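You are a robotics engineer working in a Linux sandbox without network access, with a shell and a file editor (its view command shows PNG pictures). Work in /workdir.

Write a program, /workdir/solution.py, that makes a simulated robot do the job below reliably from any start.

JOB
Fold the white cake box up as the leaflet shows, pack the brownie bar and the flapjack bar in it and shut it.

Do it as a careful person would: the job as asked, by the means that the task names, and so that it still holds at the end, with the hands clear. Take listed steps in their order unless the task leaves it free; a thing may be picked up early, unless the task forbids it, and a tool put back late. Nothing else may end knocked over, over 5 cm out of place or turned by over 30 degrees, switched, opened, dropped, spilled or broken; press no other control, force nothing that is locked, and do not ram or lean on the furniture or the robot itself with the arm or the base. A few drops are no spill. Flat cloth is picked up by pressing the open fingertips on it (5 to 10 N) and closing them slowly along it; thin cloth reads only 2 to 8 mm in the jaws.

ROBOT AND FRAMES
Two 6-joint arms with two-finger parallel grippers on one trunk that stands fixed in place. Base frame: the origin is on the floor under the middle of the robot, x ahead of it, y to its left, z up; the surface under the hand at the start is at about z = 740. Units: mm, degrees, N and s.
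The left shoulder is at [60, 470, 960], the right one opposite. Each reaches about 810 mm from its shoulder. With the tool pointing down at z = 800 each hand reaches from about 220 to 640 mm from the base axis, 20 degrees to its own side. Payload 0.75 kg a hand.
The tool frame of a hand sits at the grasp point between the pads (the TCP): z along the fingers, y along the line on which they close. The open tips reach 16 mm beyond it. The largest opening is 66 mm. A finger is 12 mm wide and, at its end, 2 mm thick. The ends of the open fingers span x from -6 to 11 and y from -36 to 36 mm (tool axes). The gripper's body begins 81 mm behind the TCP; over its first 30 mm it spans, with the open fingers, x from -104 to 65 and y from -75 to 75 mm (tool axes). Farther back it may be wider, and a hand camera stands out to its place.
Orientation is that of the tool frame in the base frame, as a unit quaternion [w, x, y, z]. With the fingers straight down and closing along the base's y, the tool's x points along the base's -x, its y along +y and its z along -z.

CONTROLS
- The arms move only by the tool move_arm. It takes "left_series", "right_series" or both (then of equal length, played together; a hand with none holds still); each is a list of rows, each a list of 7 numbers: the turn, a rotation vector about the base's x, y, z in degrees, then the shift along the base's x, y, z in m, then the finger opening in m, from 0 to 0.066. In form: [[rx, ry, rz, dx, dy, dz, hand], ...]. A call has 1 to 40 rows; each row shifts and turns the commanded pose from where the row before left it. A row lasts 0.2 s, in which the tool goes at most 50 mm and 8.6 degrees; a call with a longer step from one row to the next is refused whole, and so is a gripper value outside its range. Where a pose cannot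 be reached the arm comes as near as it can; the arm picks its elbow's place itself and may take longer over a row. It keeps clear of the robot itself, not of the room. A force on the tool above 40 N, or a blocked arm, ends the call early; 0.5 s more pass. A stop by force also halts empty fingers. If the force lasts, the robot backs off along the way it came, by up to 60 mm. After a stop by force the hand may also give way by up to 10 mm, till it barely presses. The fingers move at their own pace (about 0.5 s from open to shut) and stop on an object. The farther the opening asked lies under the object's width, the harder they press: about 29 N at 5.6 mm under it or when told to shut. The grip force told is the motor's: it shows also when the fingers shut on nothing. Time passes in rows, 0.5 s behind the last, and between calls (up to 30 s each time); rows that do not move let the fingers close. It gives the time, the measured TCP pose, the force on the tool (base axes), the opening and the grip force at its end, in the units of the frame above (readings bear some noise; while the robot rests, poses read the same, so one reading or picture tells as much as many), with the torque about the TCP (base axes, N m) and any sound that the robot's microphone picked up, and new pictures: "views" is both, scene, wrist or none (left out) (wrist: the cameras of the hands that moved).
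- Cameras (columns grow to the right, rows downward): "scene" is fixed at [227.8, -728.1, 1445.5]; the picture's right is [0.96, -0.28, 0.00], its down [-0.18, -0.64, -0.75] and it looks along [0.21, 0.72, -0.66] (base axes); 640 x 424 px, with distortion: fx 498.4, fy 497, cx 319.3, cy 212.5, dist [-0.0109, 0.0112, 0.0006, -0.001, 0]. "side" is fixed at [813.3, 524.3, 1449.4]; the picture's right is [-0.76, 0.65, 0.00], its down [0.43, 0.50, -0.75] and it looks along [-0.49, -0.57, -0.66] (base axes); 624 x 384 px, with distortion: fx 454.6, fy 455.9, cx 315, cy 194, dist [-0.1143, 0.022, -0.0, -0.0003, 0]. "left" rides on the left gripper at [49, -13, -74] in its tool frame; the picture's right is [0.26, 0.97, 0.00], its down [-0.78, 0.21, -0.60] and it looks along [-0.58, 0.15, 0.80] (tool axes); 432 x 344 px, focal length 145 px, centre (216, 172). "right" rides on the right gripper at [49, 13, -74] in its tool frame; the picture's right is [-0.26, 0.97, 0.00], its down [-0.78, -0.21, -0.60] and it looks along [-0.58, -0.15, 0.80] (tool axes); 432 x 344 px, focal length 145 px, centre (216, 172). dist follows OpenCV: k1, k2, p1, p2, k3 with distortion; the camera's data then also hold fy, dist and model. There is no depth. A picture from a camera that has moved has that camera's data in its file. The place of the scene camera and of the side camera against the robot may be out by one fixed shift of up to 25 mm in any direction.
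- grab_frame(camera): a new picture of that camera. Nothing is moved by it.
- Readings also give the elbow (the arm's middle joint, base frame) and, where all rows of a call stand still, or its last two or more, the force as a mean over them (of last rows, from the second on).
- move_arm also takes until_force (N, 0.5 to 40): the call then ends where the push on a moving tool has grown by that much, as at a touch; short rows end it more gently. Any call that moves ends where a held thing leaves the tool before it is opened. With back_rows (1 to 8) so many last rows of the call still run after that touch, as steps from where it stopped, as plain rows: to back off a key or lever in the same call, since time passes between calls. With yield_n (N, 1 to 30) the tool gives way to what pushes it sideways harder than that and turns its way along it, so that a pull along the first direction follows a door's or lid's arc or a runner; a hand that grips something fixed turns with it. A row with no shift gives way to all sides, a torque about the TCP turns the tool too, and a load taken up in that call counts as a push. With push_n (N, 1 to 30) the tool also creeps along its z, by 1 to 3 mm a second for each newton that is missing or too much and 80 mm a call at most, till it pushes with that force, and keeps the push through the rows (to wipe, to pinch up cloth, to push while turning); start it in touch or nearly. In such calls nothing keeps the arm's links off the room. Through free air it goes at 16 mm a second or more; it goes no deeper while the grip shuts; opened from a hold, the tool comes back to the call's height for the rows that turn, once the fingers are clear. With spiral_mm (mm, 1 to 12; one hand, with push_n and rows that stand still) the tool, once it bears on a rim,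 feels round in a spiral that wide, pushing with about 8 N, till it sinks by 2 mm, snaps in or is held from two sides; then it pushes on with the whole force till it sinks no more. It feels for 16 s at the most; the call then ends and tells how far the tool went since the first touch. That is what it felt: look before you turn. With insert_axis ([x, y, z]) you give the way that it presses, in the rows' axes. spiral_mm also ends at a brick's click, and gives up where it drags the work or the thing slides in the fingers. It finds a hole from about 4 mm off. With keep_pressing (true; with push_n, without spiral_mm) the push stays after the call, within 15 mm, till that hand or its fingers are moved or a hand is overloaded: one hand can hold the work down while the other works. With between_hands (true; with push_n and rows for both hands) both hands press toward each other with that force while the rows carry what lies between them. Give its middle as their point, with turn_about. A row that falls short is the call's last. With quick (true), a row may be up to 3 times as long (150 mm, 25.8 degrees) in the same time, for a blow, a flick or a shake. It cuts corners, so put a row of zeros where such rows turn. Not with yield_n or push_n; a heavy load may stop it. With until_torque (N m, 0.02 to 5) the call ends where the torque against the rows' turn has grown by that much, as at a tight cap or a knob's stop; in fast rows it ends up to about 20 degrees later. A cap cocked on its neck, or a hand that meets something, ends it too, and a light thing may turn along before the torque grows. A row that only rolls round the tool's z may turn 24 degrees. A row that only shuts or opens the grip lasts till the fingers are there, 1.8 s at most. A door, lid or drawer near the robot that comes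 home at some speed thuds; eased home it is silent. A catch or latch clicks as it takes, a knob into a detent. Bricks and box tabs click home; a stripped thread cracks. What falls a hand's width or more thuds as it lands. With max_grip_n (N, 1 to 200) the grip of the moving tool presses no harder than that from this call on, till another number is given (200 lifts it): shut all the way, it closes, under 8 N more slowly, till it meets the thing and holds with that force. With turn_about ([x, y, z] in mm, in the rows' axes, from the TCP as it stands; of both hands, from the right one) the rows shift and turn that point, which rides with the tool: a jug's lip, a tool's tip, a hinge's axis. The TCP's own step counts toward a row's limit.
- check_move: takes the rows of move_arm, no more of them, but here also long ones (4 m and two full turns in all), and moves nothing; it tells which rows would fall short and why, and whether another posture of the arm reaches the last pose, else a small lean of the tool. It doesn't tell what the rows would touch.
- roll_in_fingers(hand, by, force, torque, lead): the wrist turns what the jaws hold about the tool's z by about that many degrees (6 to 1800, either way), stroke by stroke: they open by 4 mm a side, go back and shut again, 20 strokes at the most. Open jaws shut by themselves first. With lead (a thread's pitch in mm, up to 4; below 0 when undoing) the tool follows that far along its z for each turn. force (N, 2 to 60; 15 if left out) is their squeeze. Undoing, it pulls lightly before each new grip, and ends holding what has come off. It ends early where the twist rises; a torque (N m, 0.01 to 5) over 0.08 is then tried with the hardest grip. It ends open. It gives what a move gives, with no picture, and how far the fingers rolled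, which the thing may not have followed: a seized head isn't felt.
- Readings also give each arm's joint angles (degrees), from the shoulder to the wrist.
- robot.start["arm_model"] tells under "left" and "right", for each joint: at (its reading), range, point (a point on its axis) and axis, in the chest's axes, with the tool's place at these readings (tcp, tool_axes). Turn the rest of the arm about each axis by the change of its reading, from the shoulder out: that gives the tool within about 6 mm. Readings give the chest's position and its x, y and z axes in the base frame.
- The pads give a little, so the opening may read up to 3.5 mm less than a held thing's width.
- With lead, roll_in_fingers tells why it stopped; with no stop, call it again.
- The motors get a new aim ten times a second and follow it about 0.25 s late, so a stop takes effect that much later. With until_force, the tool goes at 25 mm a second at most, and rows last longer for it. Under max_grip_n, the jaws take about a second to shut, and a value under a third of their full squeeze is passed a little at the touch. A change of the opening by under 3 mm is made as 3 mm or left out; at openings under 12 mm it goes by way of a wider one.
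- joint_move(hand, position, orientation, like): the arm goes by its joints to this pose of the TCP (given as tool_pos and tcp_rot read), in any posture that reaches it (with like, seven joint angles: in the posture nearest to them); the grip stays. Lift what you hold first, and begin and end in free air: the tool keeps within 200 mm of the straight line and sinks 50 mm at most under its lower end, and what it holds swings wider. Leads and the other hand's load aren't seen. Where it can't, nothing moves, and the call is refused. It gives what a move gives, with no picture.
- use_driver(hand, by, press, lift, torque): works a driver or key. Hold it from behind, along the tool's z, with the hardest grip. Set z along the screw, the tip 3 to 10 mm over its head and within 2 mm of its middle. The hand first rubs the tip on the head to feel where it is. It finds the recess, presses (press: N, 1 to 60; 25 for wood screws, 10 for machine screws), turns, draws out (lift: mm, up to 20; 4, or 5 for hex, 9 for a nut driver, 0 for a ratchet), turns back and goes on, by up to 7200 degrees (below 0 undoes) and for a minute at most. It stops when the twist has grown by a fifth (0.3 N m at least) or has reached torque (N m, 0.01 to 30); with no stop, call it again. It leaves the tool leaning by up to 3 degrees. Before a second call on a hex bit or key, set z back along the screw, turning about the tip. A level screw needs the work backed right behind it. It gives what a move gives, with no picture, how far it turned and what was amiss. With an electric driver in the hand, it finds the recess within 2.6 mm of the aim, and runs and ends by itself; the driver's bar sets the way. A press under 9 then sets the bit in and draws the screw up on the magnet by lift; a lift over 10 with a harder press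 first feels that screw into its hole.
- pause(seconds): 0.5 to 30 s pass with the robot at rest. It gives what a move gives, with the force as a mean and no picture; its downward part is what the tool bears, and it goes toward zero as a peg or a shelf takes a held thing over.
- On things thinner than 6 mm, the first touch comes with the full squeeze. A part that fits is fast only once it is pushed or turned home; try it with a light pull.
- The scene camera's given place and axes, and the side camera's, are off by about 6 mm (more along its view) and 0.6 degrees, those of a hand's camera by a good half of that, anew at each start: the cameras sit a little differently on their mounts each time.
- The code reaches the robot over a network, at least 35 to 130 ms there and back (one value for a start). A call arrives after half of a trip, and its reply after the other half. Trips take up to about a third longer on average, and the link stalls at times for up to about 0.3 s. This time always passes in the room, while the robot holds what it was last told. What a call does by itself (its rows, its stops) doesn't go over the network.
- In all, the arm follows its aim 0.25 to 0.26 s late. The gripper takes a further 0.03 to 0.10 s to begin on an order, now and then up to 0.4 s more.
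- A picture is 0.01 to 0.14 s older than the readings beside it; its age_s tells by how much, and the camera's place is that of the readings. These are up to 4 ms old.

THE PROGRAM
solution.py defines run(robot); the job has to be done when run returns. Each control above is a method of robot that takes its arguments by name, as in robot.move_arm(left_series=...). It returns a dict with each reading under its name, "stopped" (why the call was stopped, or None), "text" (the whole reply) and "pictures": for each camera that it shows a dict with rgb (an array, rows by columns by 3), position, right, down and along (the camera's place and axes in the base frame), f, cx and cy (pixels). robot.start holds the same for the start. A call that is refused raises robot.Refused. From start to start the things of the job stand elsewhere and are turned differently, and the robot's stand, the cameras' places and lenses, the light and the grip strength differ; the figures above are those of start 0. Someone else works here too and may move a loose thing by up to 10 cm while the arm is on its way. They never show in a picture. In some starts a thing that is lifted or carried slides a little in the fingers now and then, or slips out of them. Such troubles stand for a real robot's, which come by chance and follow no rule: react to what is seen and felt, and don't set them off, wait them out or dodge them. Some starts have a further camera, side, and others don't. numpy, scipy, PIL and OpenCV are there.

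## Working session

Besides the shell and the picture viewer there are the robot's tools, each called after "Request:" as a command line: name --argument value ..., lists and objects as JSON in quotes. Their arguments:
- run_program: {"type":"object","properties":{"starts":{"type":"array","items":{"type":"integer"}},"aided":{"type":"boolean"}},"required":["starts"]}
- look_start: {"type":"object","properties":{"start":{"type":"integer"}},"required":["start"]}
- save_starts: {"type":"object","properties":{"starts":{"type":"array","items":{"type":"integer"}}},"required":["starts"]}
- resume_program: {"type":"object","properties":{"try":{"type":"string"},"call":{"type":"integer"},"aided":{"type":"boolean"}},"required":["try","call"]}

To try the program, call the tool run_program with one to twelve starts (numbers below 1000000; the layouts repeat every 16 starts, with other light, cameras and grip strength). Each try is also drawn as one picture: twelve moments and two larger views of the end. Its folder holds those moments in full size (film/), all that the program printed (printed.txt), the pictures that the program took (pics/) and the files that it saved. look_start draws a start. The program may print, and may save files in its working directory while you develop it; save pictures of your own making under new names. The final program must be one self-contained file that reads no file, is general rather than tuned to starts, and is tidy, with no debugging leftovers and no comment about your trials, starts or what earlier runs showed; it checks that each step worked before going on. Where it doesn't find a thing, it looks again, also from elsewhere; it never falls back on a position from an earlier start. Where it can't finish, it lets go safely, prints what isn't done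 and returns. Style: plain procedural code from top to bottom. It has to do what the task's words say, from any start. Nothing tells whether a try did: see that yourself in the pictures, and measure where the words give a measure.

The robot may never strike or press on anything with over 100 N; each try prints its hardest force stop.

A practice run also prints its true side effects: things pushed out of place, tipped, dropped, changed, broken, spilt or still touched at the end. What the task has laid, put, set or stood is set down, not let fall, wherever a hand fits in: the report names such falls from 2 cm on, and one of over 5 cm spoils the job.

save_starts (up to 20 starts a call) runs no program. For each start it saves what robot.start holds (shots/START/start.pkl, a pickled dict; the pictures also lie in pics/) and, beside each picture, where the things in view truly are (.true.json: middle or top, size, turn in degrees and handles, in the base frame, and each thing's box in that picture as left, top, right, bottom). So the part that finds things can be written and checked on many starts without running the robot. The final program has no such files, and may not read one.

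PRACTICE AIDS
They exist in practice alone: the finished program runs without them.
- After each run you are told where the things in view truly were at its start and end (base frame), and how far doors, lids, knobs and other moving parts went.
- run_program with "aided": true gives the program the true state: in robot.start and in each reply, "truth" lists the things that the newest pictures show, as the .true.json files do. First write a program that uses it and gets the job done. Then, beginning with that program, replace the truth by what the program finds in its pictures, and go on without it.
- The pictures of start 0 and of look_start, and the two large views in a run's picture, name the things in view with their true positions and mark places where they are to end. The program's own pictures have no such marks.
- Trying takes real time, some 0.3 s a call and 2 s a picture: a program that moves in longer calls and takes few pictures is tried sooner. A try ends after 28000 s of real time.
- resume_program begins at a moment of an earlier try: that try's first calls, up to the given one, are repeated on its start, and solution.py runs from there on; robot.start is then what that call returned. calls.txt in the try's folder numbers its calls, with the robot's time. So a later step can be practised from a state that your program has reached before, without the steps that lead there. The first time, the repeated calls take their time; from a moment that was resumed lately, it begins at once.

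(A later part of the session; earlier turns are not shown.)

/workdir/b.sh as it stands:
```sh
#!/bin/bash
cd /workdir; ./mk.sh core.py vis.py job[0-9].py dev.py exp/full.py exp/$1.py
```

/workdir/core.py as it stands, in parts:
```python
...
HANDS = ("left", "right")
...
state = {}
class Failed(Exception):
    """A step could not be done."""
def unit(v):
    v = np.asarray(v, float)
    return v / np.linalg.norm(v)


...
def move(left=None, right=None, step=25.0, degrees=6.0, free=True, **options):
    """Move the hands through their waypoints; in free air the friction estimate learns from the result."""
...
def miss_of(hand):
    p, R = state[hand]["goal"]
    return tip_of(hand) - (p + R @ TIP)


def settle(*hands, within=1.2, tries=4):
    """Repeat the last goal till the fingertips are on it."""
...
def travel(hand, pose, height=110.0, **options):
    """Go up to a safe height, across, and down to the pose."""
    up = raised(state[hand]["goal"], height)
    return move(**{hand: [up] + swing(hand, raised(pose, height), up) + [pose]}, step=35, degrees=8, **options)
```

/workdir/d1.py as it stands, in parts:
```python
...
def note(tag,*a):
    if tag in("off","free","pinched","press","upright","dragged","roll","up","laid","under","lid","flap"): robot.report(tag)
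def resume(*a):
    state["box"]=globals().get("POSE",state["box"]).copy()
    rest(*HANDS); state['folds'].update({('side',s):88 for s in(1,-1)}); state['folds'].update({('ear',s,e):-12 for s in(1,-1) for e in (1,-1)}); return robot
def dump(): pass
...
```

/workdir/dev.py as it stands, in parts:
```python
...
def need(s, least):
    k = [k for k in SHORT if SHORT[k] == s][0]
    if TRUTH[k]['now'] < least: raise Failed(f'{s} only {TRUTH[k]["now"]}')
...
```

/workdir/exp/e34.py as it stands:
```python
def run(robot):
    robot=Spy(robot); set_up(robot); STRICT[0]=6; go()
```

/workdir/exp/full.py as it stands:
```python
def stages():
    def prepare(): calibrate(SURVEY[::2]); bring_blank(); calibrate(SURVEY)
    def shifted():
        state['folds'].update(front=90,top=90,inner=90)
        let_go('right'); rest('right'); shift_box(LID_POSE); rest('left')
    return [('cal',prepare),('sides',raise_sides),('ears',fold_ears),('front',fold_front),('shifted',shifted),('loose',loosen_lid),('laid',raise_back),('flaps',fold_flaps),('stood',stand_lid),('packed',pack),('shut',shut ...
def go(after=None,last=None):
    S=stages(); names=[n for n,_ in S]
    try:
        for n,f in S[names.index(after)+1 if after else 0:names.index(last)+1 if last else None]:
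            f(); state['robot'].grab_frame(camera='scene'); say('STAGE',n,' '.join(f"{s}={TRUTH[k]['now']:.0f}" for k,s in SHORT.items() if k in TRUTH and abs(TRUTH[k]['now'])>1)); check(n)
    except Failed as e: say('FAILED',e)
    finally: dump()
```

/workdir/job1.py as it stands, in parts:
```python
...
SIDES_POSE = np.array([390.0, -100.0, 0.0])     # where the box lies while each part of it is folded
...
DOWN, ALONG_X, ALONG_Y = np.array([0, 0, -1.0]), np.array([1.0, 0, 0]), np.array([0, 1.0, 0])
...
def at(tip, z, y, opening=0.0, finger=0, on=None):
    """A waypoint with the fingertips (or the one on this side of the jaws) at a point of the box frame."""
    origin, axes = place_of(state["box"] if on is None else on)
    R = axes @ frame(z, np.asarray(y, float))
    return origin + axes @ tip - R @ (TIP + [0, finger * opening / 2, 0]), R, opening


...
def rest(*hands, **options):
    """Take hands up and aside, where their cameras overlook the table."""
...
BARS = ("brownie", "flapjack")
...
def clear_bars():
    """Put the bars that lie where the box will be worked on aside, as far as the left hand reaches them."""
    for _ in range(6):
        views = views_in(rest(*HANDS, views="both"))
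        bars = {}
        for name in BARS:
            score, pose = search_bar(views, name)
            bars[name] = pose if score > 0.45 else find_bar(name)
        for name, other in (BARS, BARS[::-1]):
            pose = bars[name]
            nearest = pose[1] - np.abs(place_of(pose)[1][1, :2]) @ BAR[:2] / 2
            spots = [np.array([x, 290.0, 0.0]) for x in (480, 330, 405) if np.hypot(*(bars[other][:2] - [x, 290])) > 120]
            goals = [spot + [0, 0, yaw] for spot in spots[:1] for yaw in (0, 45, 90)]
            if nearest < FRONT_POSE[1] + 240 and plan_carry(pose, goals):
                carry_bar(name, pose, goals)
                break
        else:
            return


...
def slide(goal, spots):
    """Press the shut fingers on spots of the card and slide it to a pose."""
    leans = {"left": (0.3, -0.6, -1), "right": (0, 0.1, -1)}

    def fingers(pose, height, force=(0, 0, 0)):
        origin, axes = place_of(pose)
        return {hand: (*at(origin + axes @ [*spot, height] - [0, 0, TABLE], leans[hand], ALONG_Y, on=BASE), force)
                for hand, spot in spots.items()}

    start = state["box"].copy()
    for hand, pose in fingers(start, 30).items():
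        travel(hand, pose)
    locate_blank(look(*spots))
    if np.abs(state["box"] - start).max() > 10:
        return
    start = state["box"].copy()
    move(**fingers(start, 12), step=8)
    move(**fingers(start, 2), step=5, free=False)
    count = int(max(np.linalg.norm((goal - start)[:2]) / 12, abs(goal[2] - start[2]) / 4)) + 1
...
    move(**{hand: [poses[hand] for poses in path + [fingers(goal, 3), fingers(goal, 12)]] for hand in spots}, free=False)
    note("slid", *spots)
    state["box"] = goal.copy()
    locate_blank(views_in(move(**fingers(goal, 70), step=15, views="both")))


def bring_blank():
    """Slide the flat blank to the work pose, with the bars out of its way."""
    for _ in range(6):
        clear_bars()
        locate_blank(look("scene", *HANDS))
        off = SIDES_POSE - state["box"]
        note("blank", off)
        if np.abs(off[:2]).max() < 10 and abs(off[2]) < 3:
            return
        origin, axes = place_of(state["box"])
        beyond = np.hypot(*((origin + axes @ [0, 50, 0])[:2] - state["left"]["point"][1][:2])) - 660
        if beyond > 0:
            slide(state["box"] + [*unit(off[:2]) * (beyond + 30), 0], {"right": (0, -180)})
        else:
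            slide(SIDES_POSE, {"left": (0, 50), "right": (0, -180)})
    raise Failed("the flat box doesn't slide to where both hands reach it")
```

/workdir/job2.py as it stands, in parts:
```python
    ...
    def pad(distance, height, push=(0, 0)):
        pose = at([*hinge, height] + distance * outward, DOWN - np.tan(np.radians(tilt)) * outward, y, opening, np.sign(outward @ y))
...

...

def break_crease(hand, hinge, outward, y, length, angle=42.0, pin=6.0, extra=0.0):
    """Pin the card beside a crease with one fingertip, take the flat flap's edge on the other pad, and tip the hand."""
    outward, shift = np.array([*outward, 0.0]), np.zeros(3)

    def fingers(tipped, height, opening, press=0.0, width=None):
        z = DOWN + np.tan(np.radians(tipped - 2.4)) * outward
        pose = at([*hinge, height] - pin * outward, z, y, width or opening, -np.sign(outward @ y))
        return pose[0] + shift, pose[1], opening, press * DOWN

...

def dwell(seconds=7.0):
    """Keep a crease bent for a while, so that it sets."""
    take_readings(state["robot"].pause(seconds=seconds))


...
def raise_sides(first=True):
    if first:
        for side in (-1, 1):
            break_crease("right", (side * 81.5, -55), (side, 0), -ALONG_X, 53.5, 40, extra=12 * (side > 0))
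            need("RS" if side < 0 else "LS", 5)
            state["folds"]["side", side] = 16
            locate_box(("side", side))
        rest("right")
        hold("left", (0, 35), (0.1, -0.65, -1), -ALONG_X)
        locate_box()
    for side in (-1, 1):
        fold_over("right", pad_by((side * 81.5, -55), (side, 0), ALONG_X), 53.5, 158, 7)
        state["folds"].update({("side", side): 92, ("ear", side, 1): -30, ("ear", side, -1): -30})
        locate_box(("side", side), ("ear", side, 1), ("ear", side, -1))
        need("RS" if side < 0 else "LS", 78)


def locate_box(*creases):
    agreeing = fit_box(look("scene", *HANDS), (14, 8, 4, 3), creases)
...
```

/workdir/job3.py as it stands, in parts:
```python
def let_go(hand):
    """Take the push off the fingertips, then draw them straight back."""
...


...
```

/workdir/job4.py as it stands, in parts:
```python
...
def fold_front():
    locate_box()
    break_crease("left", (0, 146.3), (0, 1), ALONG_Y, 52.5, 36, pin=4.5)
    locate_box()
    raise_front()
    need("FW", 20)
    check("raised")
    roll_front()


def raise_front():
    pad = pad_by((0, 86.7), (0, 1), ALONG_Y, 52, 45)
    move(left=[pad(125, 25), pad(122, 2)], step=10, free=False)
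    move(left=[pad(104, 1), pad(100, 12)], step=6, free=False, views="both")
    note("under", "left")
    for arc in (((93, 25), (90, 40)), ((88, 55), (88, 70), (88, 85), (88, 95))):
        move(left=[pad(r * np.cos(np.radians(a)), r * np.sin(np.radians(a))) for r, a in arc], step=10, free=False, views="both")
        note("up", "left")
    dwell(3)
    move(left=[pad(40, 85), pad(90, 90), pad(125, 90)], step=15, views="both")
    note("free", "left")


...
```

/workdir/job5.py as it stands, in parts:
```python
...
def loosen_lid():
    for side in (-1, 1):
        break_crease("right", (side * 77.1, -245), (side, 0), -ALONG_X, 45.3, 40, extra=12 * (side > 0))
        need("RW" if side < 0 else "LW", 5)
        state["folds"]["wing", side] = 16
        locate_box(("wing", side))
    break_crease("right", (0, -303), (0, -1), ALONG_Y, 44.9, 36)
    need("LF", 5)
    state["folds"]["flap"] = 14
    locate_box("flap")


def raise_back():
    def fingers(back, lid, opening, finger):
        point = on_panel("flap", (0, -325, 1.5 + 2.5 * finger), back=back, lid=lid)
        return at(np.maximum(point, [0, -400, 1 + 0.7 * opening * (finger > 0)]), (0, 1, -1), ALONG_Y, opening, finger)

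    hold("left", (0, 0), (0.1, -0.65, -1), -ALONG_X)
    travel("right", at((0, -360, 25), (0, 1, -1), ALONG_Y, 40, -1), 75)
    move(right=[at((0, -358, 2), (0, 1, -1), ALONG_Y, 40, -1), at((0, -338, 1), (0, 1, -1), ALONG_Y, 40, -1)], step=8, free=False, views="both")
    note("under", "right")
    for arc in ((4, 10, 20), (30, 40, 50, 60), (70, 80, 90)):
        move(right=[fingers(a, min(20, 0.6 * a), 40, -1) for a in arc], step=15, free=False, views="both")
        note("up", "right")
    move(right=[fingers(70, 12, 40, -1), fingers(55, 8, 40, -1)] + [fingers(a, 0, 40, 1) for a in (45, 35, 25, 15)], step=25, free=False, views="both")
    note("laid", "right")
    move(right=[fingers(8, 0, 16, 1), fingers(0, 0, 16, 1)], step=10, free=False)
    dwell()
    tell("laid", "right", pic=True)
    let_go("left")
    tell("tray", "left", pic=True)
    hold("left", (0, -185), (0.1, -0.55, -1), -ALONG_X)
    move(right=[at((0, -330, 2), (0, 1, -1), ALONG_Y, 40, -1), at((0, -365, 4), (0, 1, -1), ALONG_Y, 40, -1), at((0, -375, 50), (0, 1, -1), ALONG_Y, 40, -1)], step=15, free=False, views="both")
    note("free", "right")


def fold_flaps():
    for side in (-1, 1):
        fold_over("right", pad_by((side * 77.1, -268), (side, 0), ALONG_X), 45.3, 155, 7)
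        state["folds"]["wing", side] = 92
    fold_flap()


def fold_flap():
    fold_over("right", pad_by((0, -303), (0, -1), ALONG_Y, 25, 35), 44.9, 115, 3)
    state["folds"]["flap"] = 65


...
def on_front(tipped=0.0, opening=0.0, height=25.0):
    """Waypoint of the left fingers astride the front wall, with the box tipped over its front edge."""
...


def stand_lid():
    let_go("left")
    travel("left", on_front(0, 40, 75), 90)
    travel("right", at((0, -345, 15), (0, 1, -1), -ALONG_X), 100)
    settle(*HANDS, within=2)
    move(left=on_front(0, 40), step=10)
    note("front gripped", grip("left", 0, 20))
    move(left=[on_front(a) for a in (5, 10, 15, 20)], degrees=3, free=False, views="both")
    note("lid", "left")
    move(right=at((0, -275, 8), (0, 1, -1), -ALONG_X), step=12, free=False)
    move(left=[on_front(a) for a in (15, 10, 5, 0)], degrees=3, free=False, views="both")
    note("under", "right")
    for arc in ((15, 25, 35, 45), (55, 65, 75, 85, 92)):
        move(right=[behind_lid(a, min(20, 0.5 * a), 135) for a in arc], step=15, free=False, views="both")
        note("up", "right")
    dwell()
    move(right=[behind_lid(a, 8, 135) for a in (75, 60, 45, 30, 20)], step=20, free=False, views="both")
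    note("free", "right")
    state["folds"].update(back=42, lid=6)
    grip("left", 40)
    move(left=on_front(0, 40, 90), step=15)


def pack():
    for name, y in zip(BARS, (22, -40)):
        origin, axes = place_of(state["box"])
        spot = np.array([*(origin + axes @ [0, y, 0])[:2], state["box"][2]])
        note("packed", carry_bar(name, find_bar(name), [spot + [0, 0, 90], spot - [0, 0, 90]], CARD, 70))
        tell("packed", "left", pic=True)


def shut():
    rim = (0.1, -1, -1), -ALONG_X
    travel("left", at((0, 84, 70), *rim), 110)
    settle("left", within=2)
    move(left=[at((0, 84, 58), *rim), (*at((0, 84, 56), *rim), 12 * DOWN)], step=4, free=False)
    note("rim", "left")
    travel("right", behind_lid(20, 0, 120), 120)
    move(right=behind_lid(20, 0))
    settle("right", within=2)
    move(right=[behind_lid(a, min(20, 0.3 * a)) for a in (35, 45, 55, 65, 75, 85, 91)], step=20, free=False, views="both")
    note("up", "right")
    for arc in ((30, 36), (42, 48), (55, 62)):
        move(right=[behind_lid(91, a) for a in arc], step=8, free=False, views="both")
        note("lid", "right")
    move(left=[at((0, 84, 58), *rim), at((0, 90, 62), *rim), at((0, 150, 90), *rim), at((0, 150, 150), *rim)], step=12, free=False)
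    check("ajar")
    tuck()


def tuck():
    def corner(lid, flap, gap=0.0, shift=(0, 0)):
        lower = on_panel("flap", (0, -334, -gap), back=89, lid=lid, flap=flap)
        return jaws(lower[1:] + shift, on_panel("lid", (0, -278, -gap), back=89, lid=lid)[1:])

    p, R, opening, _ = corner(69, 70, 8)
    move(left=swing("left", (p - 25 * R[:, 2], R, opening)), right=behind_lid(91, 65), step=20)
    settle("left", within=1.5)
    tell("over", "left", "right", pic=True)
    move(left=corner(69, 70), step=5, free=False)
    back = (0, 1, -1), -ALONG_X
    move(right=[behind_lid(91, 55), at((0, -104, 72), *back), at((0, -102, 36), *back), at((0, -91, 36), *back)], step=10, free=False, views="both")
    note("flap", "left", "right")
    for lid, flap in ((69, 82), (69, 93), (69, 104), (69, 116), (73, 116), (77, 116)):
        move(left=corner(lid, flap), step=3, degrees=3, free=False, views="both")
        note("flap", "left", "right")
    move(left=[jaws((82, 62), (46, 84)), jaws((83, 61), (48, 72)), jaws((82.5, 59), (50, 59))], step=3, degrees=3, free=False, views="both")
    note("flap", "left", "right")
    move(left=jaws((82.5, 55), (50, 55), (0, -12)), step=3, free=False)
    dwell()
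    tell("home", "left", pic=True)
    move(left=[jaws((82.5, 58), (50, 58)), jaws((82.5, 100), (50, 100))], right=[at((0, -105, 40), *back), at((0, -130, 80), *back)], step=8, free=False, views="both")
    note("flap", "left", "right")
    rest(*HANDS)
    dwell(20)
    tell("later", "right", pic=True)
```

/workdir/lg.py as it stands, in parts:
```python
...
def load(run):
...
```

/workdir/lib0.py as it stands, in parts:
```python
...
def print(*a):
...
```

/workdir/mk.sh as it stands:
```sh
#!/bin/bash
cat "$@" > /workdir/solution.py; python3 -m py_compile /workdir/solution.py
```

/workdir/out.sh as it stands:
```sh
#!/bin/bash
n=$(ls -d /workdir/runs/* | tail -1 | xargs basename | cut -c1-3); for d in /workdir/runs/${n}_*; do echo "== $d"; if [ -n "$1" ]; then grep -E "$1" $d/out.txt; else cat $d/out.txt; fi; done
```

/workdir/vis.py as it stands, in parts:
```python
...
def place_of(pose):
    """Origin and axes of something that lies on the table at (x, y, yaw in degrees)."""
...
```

View /workdir/v/m.png

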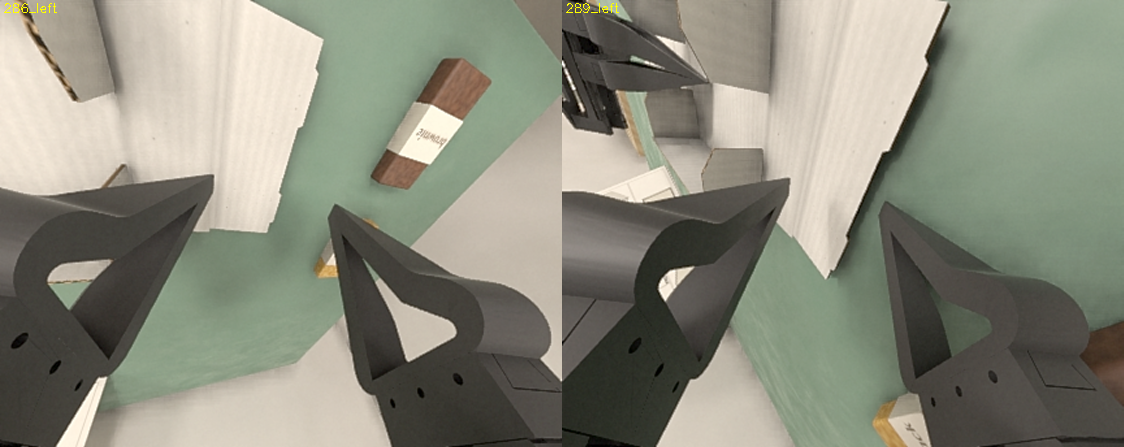

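```bash
cd /workdir && python3 - <<'E'
s=open('job2.py').read()
i=s.index('def break_crease'); j=s.index('def dwell')
s=s[:i]+'''def break_crease(hand, hinge, outward, y, length, angle, pin=6.0, extra=0.0, times=1):
    """Pin the card beside a crease with one fingertip, take the flat flap's edge on the other pad, and tip the hand."""
    outward, shift = np.array([*outward, 0.0]), np.zeros(3)
    wide = min(66.0, length + pin + 5)

    def fingers(tipped, height, opening, press=0.0, width=None):
        z = DOWN + np.tan(np.radians(tipped - 2.4)) * outward
        pose = at([*hinge, height] - pin * outward, z, y, width or opening, -np.sign(outward @ y))
        return pose[0] + shift, pose[1], opening, press * DOWN

    def pinch(tipped):
        width = length + pin * np.cos(np.radians(tipped))
        return fingers(tipped, 2, length + pin - 12, 22 + extra, width)

    for _ in range(times + 4):
        travel(hand, fingers(0, 25, wide), 70)
        move(**{hand: fingers(0, 14, wide)})
        for _ in range(4):
            settle(hand)
            move(**{hand: [fingers(0, 2, wide), fingers(0, 2, wide, 22)]}, step=4, free=False)
            off = (miss_of(hand) + shift) * [1, 1, 0]
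            if abs(off @ place_of(state["box"])[1] @ outward) < 2:
                break
            shift -= 0.8 * off
            move(**{hand: [fingers(0, 3, wide), fingers(0, 14, wide)]}, step=4, free=False)
        move(**{hand: [pinch(0)] * 5}, free=False, max_grip_n=GRIP[0])
        note("edge", hand)
        caught = state[hand]["width"] > length + pin - 7
        if caught:
            reply = move(**{hand: [pinch(a) for a in np.linspace(3, angle, 10)]}, free=False, views="both")
            note("tipped %.1f" % reply[hand + "_grip_force"], hand)
            times -= reply[hand + "_grip_force"] > 3
        move(**{hand: [fingers(angle * caught, 3, wide - 4, 4), fingers(angle * caught, 10, wide)]}, step=8, free=False, max_grip_n=200)
        move(**{hand: fingers(angle * caught / 2, 70, 66)}, step=15, views="both")
        note("off", hand)
        locate_box()
        if not times:
            return
    raise Failed("a flap doesn't come up off the table")


GRIP = [9]


'''+s[j:]
open('job2.py','w').write(s)
open('exp/e35.py','w').write('''def run(robot):
    robot=resume(robot,'060_start0/cp_shifted.pkl'); STRICT[0]=6
    try:
        for side in (-1, 1):
            break_crease("right", (side * 77.1, -245), (side, 0), -ALONG_X, 45.3, 40, extra=12 * (side > 0), times=2)
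        break_crease("right", (0, -303), (0, -1), ALONG_Y, 44.9, 36, times=2)
    finally: dump()
''')
E
./b.sh e35; grep CHECKPOINT runs/060_start0/out.txt | tr '\n' ' '
```

```text
CHECKPOINT cal 93 CHECKPOINT sides 146 CHECKPOINT back_ears 176 CHECKPOINT front_pose 188 CHECKPOINT ears 211 CHECKPOINT raised 233 CHECKPOINT low 242 CHECKPOINT front 275 CHECKPOINT shifted 291 CHECKPOINT loose 328 CHECKPOINT laid 350 CHECKPOINT flaps 375 CHECKPOINT stood 393 CHECKPOINT packed 420 CHECKPOINT ajar 432 CHECKPOINT shut 453 
```

Request:
resume_program --try "060_start0" --call 291 --aided true

```text
start 0: the program ran to its end; ended at 708 s after 94 calls; force stops 0; side effects: none; picture: runs/061_start0/film.png
truly, at the start (base frame, mm): white cake box middle [415.0, -58.0, 741.0], turned -161.0 degrees; brownie bar middle [340.0, 301.0, 749.0], turned -92.0 degrees; white cake box inside top [415.0, -60.0, 743.0], turned -161.0 degrees; flapjack bar middle [527.0, 154.0, 749.0], turned -102.0 degrees; white cake box right side middle [312.0, -94.0, 741.0], turned to -0.0 degrees (shut 90.0, open 0.0); white cake box right back ear middle [349.0, -200.0, 741.0], turned to 0.0 degrees (shut 90.0, open 0.0); white cake box back wall middle [452.0, -165.0, 741.0], turned to -0.0 degrees (shut 90.0, open 0.0); white cake box right front ear middle [276.0, 13.0, 741.0], turned to -0.0 degrees (shut 90.0, open 0.0); white cake box front wall middle [378.0, 49.0, 741.0], turned to -0.0 degrees (shut 90.0, open 0.0); white cake box inner wall middle [358.0, 105.0, 741.0], turned to -0.0 degrees (shut 90.0, open 0.0); white cake box wall top middle [368.0, 77.0, 741.0], turned to -0.0 degrees (shut 90.0, open 0.0); white cake box left side middle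 [517.0, -23.0, 741.0], turned to -0.0 degrees (shut 90.0, open 0.0); white cake box right lid wing middle [396.0, -303.0, 741.0], turned to 0.0 degrees (shut 90.0, open 0.0); white cake box left back ear middle [553.0, -130.0, 741.0], turned to 0.0 degrees (shut 90.0, open 0.0); white cake box left front ear middle [480.0, 83.0, 741.0], turned to -0.0 degrees (shut 90.0, open 0.0); white cake box lid middle [487.0, -268.0, 741.0], turned to 0.0 degrees (shut 90.0, open 0.0)
truly, at the end (base frame, mm): white cake box middle [392.0, 100.0, 742.0], turned 179.0 degrees; brownie bar middle [340.0, 301.0, 749.0], turned -92.0 degrees; white cake box inside top [392.0, 98.0, 743.0], turned 179.0 degrees; flapjack bar middle [490.0, 288.0, 749.0], turned -90.0 degrees; white cake box lid flap middle [387.0, -223.0, 751.0], turned to 24.8 degrees (shut 90.0, open 0.0); white cake box lid middle [389.0, -121.0, 741.0], turned to 0.0 degrees (shut 90.0, open 0.0); white cake box left lid wing middle [483.0, -126.0, 752.0], turned to 31.9 degrees (shut 90.0, open 0.0); white cake box right lid wing middle [294.0, -123.0, 752.0], turned to 29.4 degrees (shut 90.0, open 0.0); white cake box back wall middle [390.0, -13.0, 742.0], turned to -0.0 degrees (shut 90.0, open 0.0); white cake box wall top middle [393.0, 183.0, 795.0], turned to 89.6 degrees (shut 90.0, open 0.0); white cake box right front ear middle [341.0, 184.0, 768.0], turned to 89.6 degrees (shut 90.0, open 0.0); white cake box left back ear middle [443.0, 14.0, 768.0], turned to 87.1 degrees (shut 90.0, open 0.0); white cake box front wall middle [393.0, 187.0, 768.0], turned to 89.5 degrees (shut 90.0, open 0.0); white cake box right back ear middle [338.0, 16.0, 768.0], turned to 86.6 degrees (shut 90.0, open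 0.0); white cake box inner wall middle [393.0, 179.0, 768.0], turned to 89.6 degrees (shut 90.0, open 0.0); white cake box left front ear middle [445.0, 182.0, 768.0], turned to 89.6 degrees (shut 90.0, open 0.0)
truly, parts that move: white cake box right side turns from 90 (shut) to 0 (open) degrees: -0 at the start, -0 to 156.1 on the way, 90.1 at the end; white cake box right back ear turns from 90 (shut) to 0 (open) degrees: 0 at the start, -63 to 150.3 on the way, 86.6 at the end; white cake box back wall turns from 90 (shut) to 0 (open) degrees: -0 at the start, -0.8 to 0.1 on the way, -0 at the end; white cake box right front ear turns from 90 (shut) to 0 (open) degrees: -0 at the start, -63 to 154.3 on the way, 89.6 at the end; white cake box front wall turns from 90 (shut) to 0 (open) degrees: -0 at the start, -0.1 to 90.5 on the way, 89.5 at the end; white cake box inner wall turns from 90 (shut) to 0 (open) degrees: -0 at the start, -0 to 110.6 on the way, 89.6 at the end; white cake box wall top turns from 90 (shut) to 0 (open) degrees: -0 at the start, -0 to 97.9 on the way, 89.6 at the end; white cake box left side turns from 90 (shut) to 0 (open) degrees: -0 at the start, -0 to 158.5 on the way, 90 at the end
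```

```bash
cd /workdir && ./out.sh | grep -v located | cut -c1-170
```

```text
== /workdir/runs/061_start0
#296 edge R tip=[ -96.4 -245.6    1.2] miss=[ 0.3 -0.6  0.3] F=[-5. -6. 23.] w=50 
#297 tipped 0.0 R tip=[ -88.  -246.    15.1] miss=[ 2.8 -1.  -2.1] F=[-6. -6. 18.] w=39 dbox [ 3.  -2.2 -0.1] RS=90 RFE=90 RBE=87 LBE=87 FW=90 WT=90 IW=90 RW=5
#299 off R tip=[-106.8 -239.5   82.8] miss=[-4.2  5.5  2.8] F=[10. 12. -4.] w=66 dbox [ 3.  -1.2 -0.1] 
#307 edge R tip=[ -95.5 -245.7    1. ] miss=[ 1.2 -0.7  0.1] F=[-2. -4. 24.] w=51 
#308 tipped 5.2 R tip=[ -92.1 -245.3   17.1] miss=[-1.2 -0.3 -0.2] F=[-10.  -8.  20.] w=43 dbox [ 4.3  0.2 -0.1] RW=48
#310 off R tip=[-103.6 -241.7   83.7] miss=[-1.   3.3  3.7] F=[11. 12. -5.] w=66 dbox [7.3 2.2 0.9] RW=20
#320 edge R tip=[ -94.5 -246.1    1. ] miss=[ 2.3 -1.1  0.1] F=[-3. -5. 23.] w=46 
#321 tipped 3.6 R tip=[ -89.8 -245.7   15.3] miss=[ 1.  -0.7 -1.9] F=[-6. -6. 19.] w=40 dbox [ 3.8 -0.1  0.6] RW=64
#323 off R tip=[-102.6 -242.6   82.3] miss=[-0.1  2.4  2.4] F=[10. 11. -4.] w=66 dbox [4.8 1.9 0.6] RW=29
#331 edge R tip=[  95.2 -246.6    0.7] miss=[-1.5 -1.6 -0.2] F=[19. 13. 18.] w=51 
#332 tipped 7.1 R tip=[  88.7 -246.1   17.7] miss=[-2.2 -1.1  0.5] F=[ 5.  7. 22.] w=47 dbox [ 3.9 -1.4  0.3] LS=90 LW=47
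#334 off R tip=[ 102.3 -245.6   77.6] miss=[-0.3 -0.6 -2.4] F=[-12. -11.   2.] w=66 dbox [ 3.9 -1.4  0.3] LW=19
#344 edge R tip=[  92.9 -246.2    0.7] miss=[-3.8 -1.2 -0.2] F=[17. 12. 21.] w=44 
#346 off R tip=[ 103.5 -245.4   69.3] miss=[-0.6 -0.4  0.7] F=[ 5.  5. -7.] w=66 dbox [ 0.2 -0.8 -0.9] 
#357 edge R tip=[  94.4 -244.5    0.7] miss=[-2.3  0.5 -0.2] F=[17. 13. 23.] w=48 
#358 tipped 7.4 R tip=[  86.9 -244.6   16.3] miss=[-4.   0.4 -1. ] F=[ 8. 12. 19.] w=42 dbox [ 4.9  0.3 -0.2] LW=68
#360 off R tip=[ 101.5 -246.6   75.3] miss=[-1.  -1.6 -4.7] F=[-12. -11.   2.] w=66 dbox [ 4.9 -0.7  0.8] LW=32
#367 edge R tip=[   0.1 -322.7    0.9] miss=[ 0.1 -0.2 -0. ] F=[-7. -7. 22.] w=50 
#368 tipped 7.1 R tip=[  -0.1 -317.8   15.9] miss=[-0.1 -0.1  0.1] F=[ -7. -13.  23.] w=46 dbox [2.2 0.1 0.7] LFE=90 LF=41
#370 off R tip=[  -2.4 -330.1   73.6] miss=[-2.4 -1.3 -5.3] F=[10. 12. -5.] w=66 dbox [ 2.2 -0.9 -0.3] LF=16
#379 edge R tip=[  -2.2 -322.6    1.4] miss=[-2.2 -0.2  0.5] F=[12.  8.  8.] w=47 
#380 tipped 7.5 R tip=[  -2.  -318.5   14.9] miss=[-2.  -0.8 -0.9] F=[ -7. -11.  21.] w=42 dbox [ 3.1 -0.5 -0.6] LF=55
#382 off R tip=[  -1.1 -329.1   78.8] miss=[-1.1 -0.3 -0.1] F=[ 9. 11. -4.] w=66 dbox [ 3.1  1.5 -0.6] LF=25
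```

```bash
cd /workdir && python3 - <<'E'
s=open('job2.py').read()
i=s.index('        caught = state[hand]["width"]'); j=s.index('        note("off", hand)\n        locate_box()')
s=s[:i]+'''        reply = move(**{hand: [pinch(a) for a in np.linspace(3, angle, 10)]}, free=False, views="both")
        note("tipped %.1f" % reply[hand + "_grip_force"], hand)
        times -= reply[hand + "_grip_force"] > 3
        move(**{hand: [fingers(angle, 3, wide - 4, 4), fingers(angle, 10, wide)]}, step=8, free=False, max_grip_n=200)
        move(**{hand: fingers(angle / 2, 70, 66)}, step=15, views="both")
'''+s[j:]
s=s.replace('length + pin - 12, 22','length + pin - 14, 22').replace('max_grip_n=GRIP[0]','max_grip_n=9').replace('GRIP = [9]\n\n\n','')
s=s.replace('''            need("RS" if side < 0 else "LS", 5)
            state["folds"]["side", side] = 16
            locate_box(("side", side))
''','''            state["folds"]["side", side] = 18
''')
open('job2.py','w').write(s)
s=open('job4.py').read()
s=s.replace('''36, pin=4.5)
    locate_box()''','''36, pin=4.5, times=2)''').replace('[pad(125, 25), pad(122, 2)]','[pad(125, 35), pad(122, 6)]').replace('[pad(104, 1), pad(100, 12)]','[pad(103, 4), pad(99, 14)]')
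open('job4.py','w').write(s)
s=open('job5.py').read()
s=s.replace('''        need("RW" if side < 0 else "LW", 5)
        state["folds"]["wing", side] = 16
        locate_box(("wing", side))
''','''        state["folds"]["wing", side] = 19
''').replace('''44.9, 36)
    need("LF", 5)
    state["folds"]["flap"] = 14
    locate_box("flap")''','''44.9, 38)
    state["folds"]["flap"] = 17''').replace('at((0, -358, 2), (0, 1, -1), ALONG_Y, 40, -1), at((0, -338, 1),','at((0, -358, 5), (0, 1, -1), ALONG_Y, 40, -1), at((0, -336, 3),')
s=s.replace('''def fold_flaps():
    for side in (-1, 1):
''','''def fold_flaps():
    for side in (-1, 1):
        locate_box()
''').replace('state["folds"]["wing", side] = 92','state["folds"]["wing", side] = 96').replace('state["folds"]["flap"] = 65','state["folds"]["flap"] = 69')
s=s.replace('''def stand_lid():
    let_go("left")
    travel("left", on_front(0, 40, 75), 90)
    travel("right", at((0, -345, 15), (0, 1, -1), -ALONG_X), 100)
''','''def stand_lid():
    let_go("left")
    rest(*HANDS)
    locate_box()
    travel("left", on_front(0, 40, 75), 90)
    travel("right", at((0, -345, 15), (0, 1, -1), -ALONG_X), 100)
''').replace('back=42, lid=6','back=41, lid=9')
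s=s.replace('''    for name, y in zip(BARS, (22, -40)):
''','''    rest(*HANDS)
    locate_box("back")
    for name, y in zip(BARS, (22, -40)):
''').replace('''def shut():
''','''def shut():
    rest(*HANDS)
    locate_box("back")
''')
open('job5.py','w').write(s)
s=open('job1.py').read()
s=s.replace('''    count = int(max(np.linalg.norm((goal - start)[:2]) / 12, abs(goal[2] - start[2]) / 4)) + 1
    drag = 7 * unit([*(goal - start)[:2], 1])
    path = [fingers(start + (goal - start) * i / count, 2, drag * (i > 0) + 17 * DOWN) for i in range(count + 1)]
''','''    middle = (start + goal) / 2 + [0, 25 * (np.linalg.norm((goal - start)[:2]) < 40), 0]
    path = [fingers(start, 2, 14 * DOWN)]
    for a, b in ((start, middle), (middle, goal)):
        drag = 6 * unit([*(b - a)[:2], 0])
        path += [fingers(pose, 2, drag + 14 * DOWN) for pose in np.linspace(a, b, int(np.abs((b - a) / [12, 12, 3]).max()) + 2)[1:]]
''')
s=s.replace('(origin + axes @ [0, 50, 0])','(origin + axes @ [0, 160, 0])').replace('{"right": (0, -180)})','{"right": (0, 0)})').replace('{"left": (0, 50), "right": (0, -180)}','{"left": (0, 160), "right": (0, -285)}')
s=s.replace('np.array([x, 290.0, 0.0])','np.array([x, 320.0, 0.0])').replace('[x, 290]','[x, 320]').replace('FRONT_POSE[1] + 240','FRONT_POSE[1] + 290')
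open('job1.py','w').write(s)
E
python3 - <<'E'
import json,glob,numpy as np
for s in range(16):
    T={}
    for f in glob.glob(f'/workdir/shots/{s}/pics/*.true.json'):
        for t in json.load(open(f))['things']: T[t['name']]=t
    b=T['white cake box']; yaw=(b['yaw']+360)%360-180; c=np.array(b['centre'][:2]); Y=np.array([-np.sin(np.radians(yaw)),np.cos(np.radians(yaw))])
    l=T.get('leaflet'); p=c-285*Y; q=c+160*Y
    g=lambda n:(T[n]['centre'][:2],T[n]['yaw']) if n in T else None
    print(s,c,yaw,'Rspot',p.round(),round(np.hypot(*(p-[60,-470]))),'Lspot',q.round(),round(np.hypot(*(q-[60,470]))),'leaf',g('leaflet'),g('brownie bar'),g('flapjack bar'))
E
```

```text
0 [415. -58.] 19.0 Rspot [ 508. -327.] 470 Lspot [363.  93.] 483 leaf None ([340.0, 301.0], -92.0) ([527.0, 154.0], -102.0)
1 [371. -75.] 26.0 Rspot [ 496. -331.] 458 Lspot [301.  69.] 468 leaf None ([486.0, 333.0], 47.0) ([413.0, 185.0], 79.0)
2 [ 419. -128.] 23.0 Rspot [ 530. -390.] 477 Lspot [356.  19.] 539 leaf None ([305.0, 115.0], -108.0) ([523.0, 226.0], -178.0)
3 [361. -89.] 17.0 Rspot [ 444. -362.] 399 Lspot [314.  64.] 479 leaf None ([331.0, 212.0], 78.0) ([466.0, 150.0], 61.0)
4 [449. -41.] -30.0 Rspot [ 306. -288.] 307 Lspot [529.  98.] 599 leaf None ([270.0, 239.0], -120.0) ([476.0, 199.0], 111.0)
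5 [ 409. -111.] 5.0 Rspot [ 434. -395.] 381 Lspot [395.  48.] 539 leaf ([680.0, -38.0], -82.0) ([314.0, 228.0], 164.0) ([477.0, 253.0], 139.0)
6 [ 420. -283.] -39.0 Rspot [ 241. -504.] 184 Lspot [ 521. -159.] 779 leaf ([505.0, -550.0], -132.0) ([363.0, 2.0], -88.0) ([526.0, -28.0], 71.0)
7 [ 342. -123.] 28.0 Rspot [ 476. -375.] 427 Lspot [267.  18.] 497 leaf None ([281.0, 208.0], -78.0) ([452.0, 204.0], 167.0)
8 [ 388. -192.] 15.0 Rspot [ 462. -467.] 402 Lspot [347. -37.] 583 leaf None ([341.0, 130.0], 17.0) ([462.0, 174.0], 159.0)
9 [292. -20.] 29.0 Rspot [ 430. -269.] 421 Lspot [214. 120.] 383 leaf None ([293.0, 217.0], 57.0) ([421.0, 198.0], 5.0)
10 [425. -81.] -4.0 Rspot [ 405. -365.] 361 Lspot [436.  79.] 543 leaf None ([322.0, 174.0], -9.0) ([457.0, 212.0], -56.0)
11 [358. -59.] -22.0 Rspot [ 251. -323.] 241 Lspot [418.  89.] 523 leaf None ([312.0, 265.0], 131.0) ([596.0, 224.0], 161.0)
12 [ 343. -166.] -20.0 Rspot [ 246. -434.] 189 Lspot [398. -16.] 592 leaf None ([322.0, 100.0], -9.0) ([525.0, 177.0], 114.0)
13 [ 364. -102.] -24.0 Rspot [ 248. -362.] 217 Lspot [429.  44.] 564 leaf None ([355.0, 180.0], 138.0) ([493.0, 163.0], 89.0)
14 [ 395. -107.] -20.0 Rspot [ 298. -375.] 256 Lspot [450.  43.] 578 leaf None ([366.0, 159.0], 84.0) ([521.0, 205.0], -58.0)
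15 [448. -91.] 2.0 Rspot [ 458. -376.] 409 Lspot [442.  69.] 554 leaf None ([321.0, 173.0], -9.0) ([585.0, 151.0], -30.0)
```

```bash
cd /workdir && python3 - <<'E'
s=open('job1.py').read()
s=s.replace('for yaw in (0, 45, 90)]','for yaw in (90, 70, 110)]')
s=s.replace('''            slide(SIDES_POSE, {"left": (0, 160), "right": (0, -285)})''','''            rear = [y for y in (-285, -240, -200, -160) if (origin + axes @ [0, y, 0])[0] > 285] + [-110]
            slide(SIDES_POSE, {"left": (0, 160), "right": (0, rear[0])})''')
open('job1.py','w').write(s)
E
./b.sh e34
```

```text
(no output)
```

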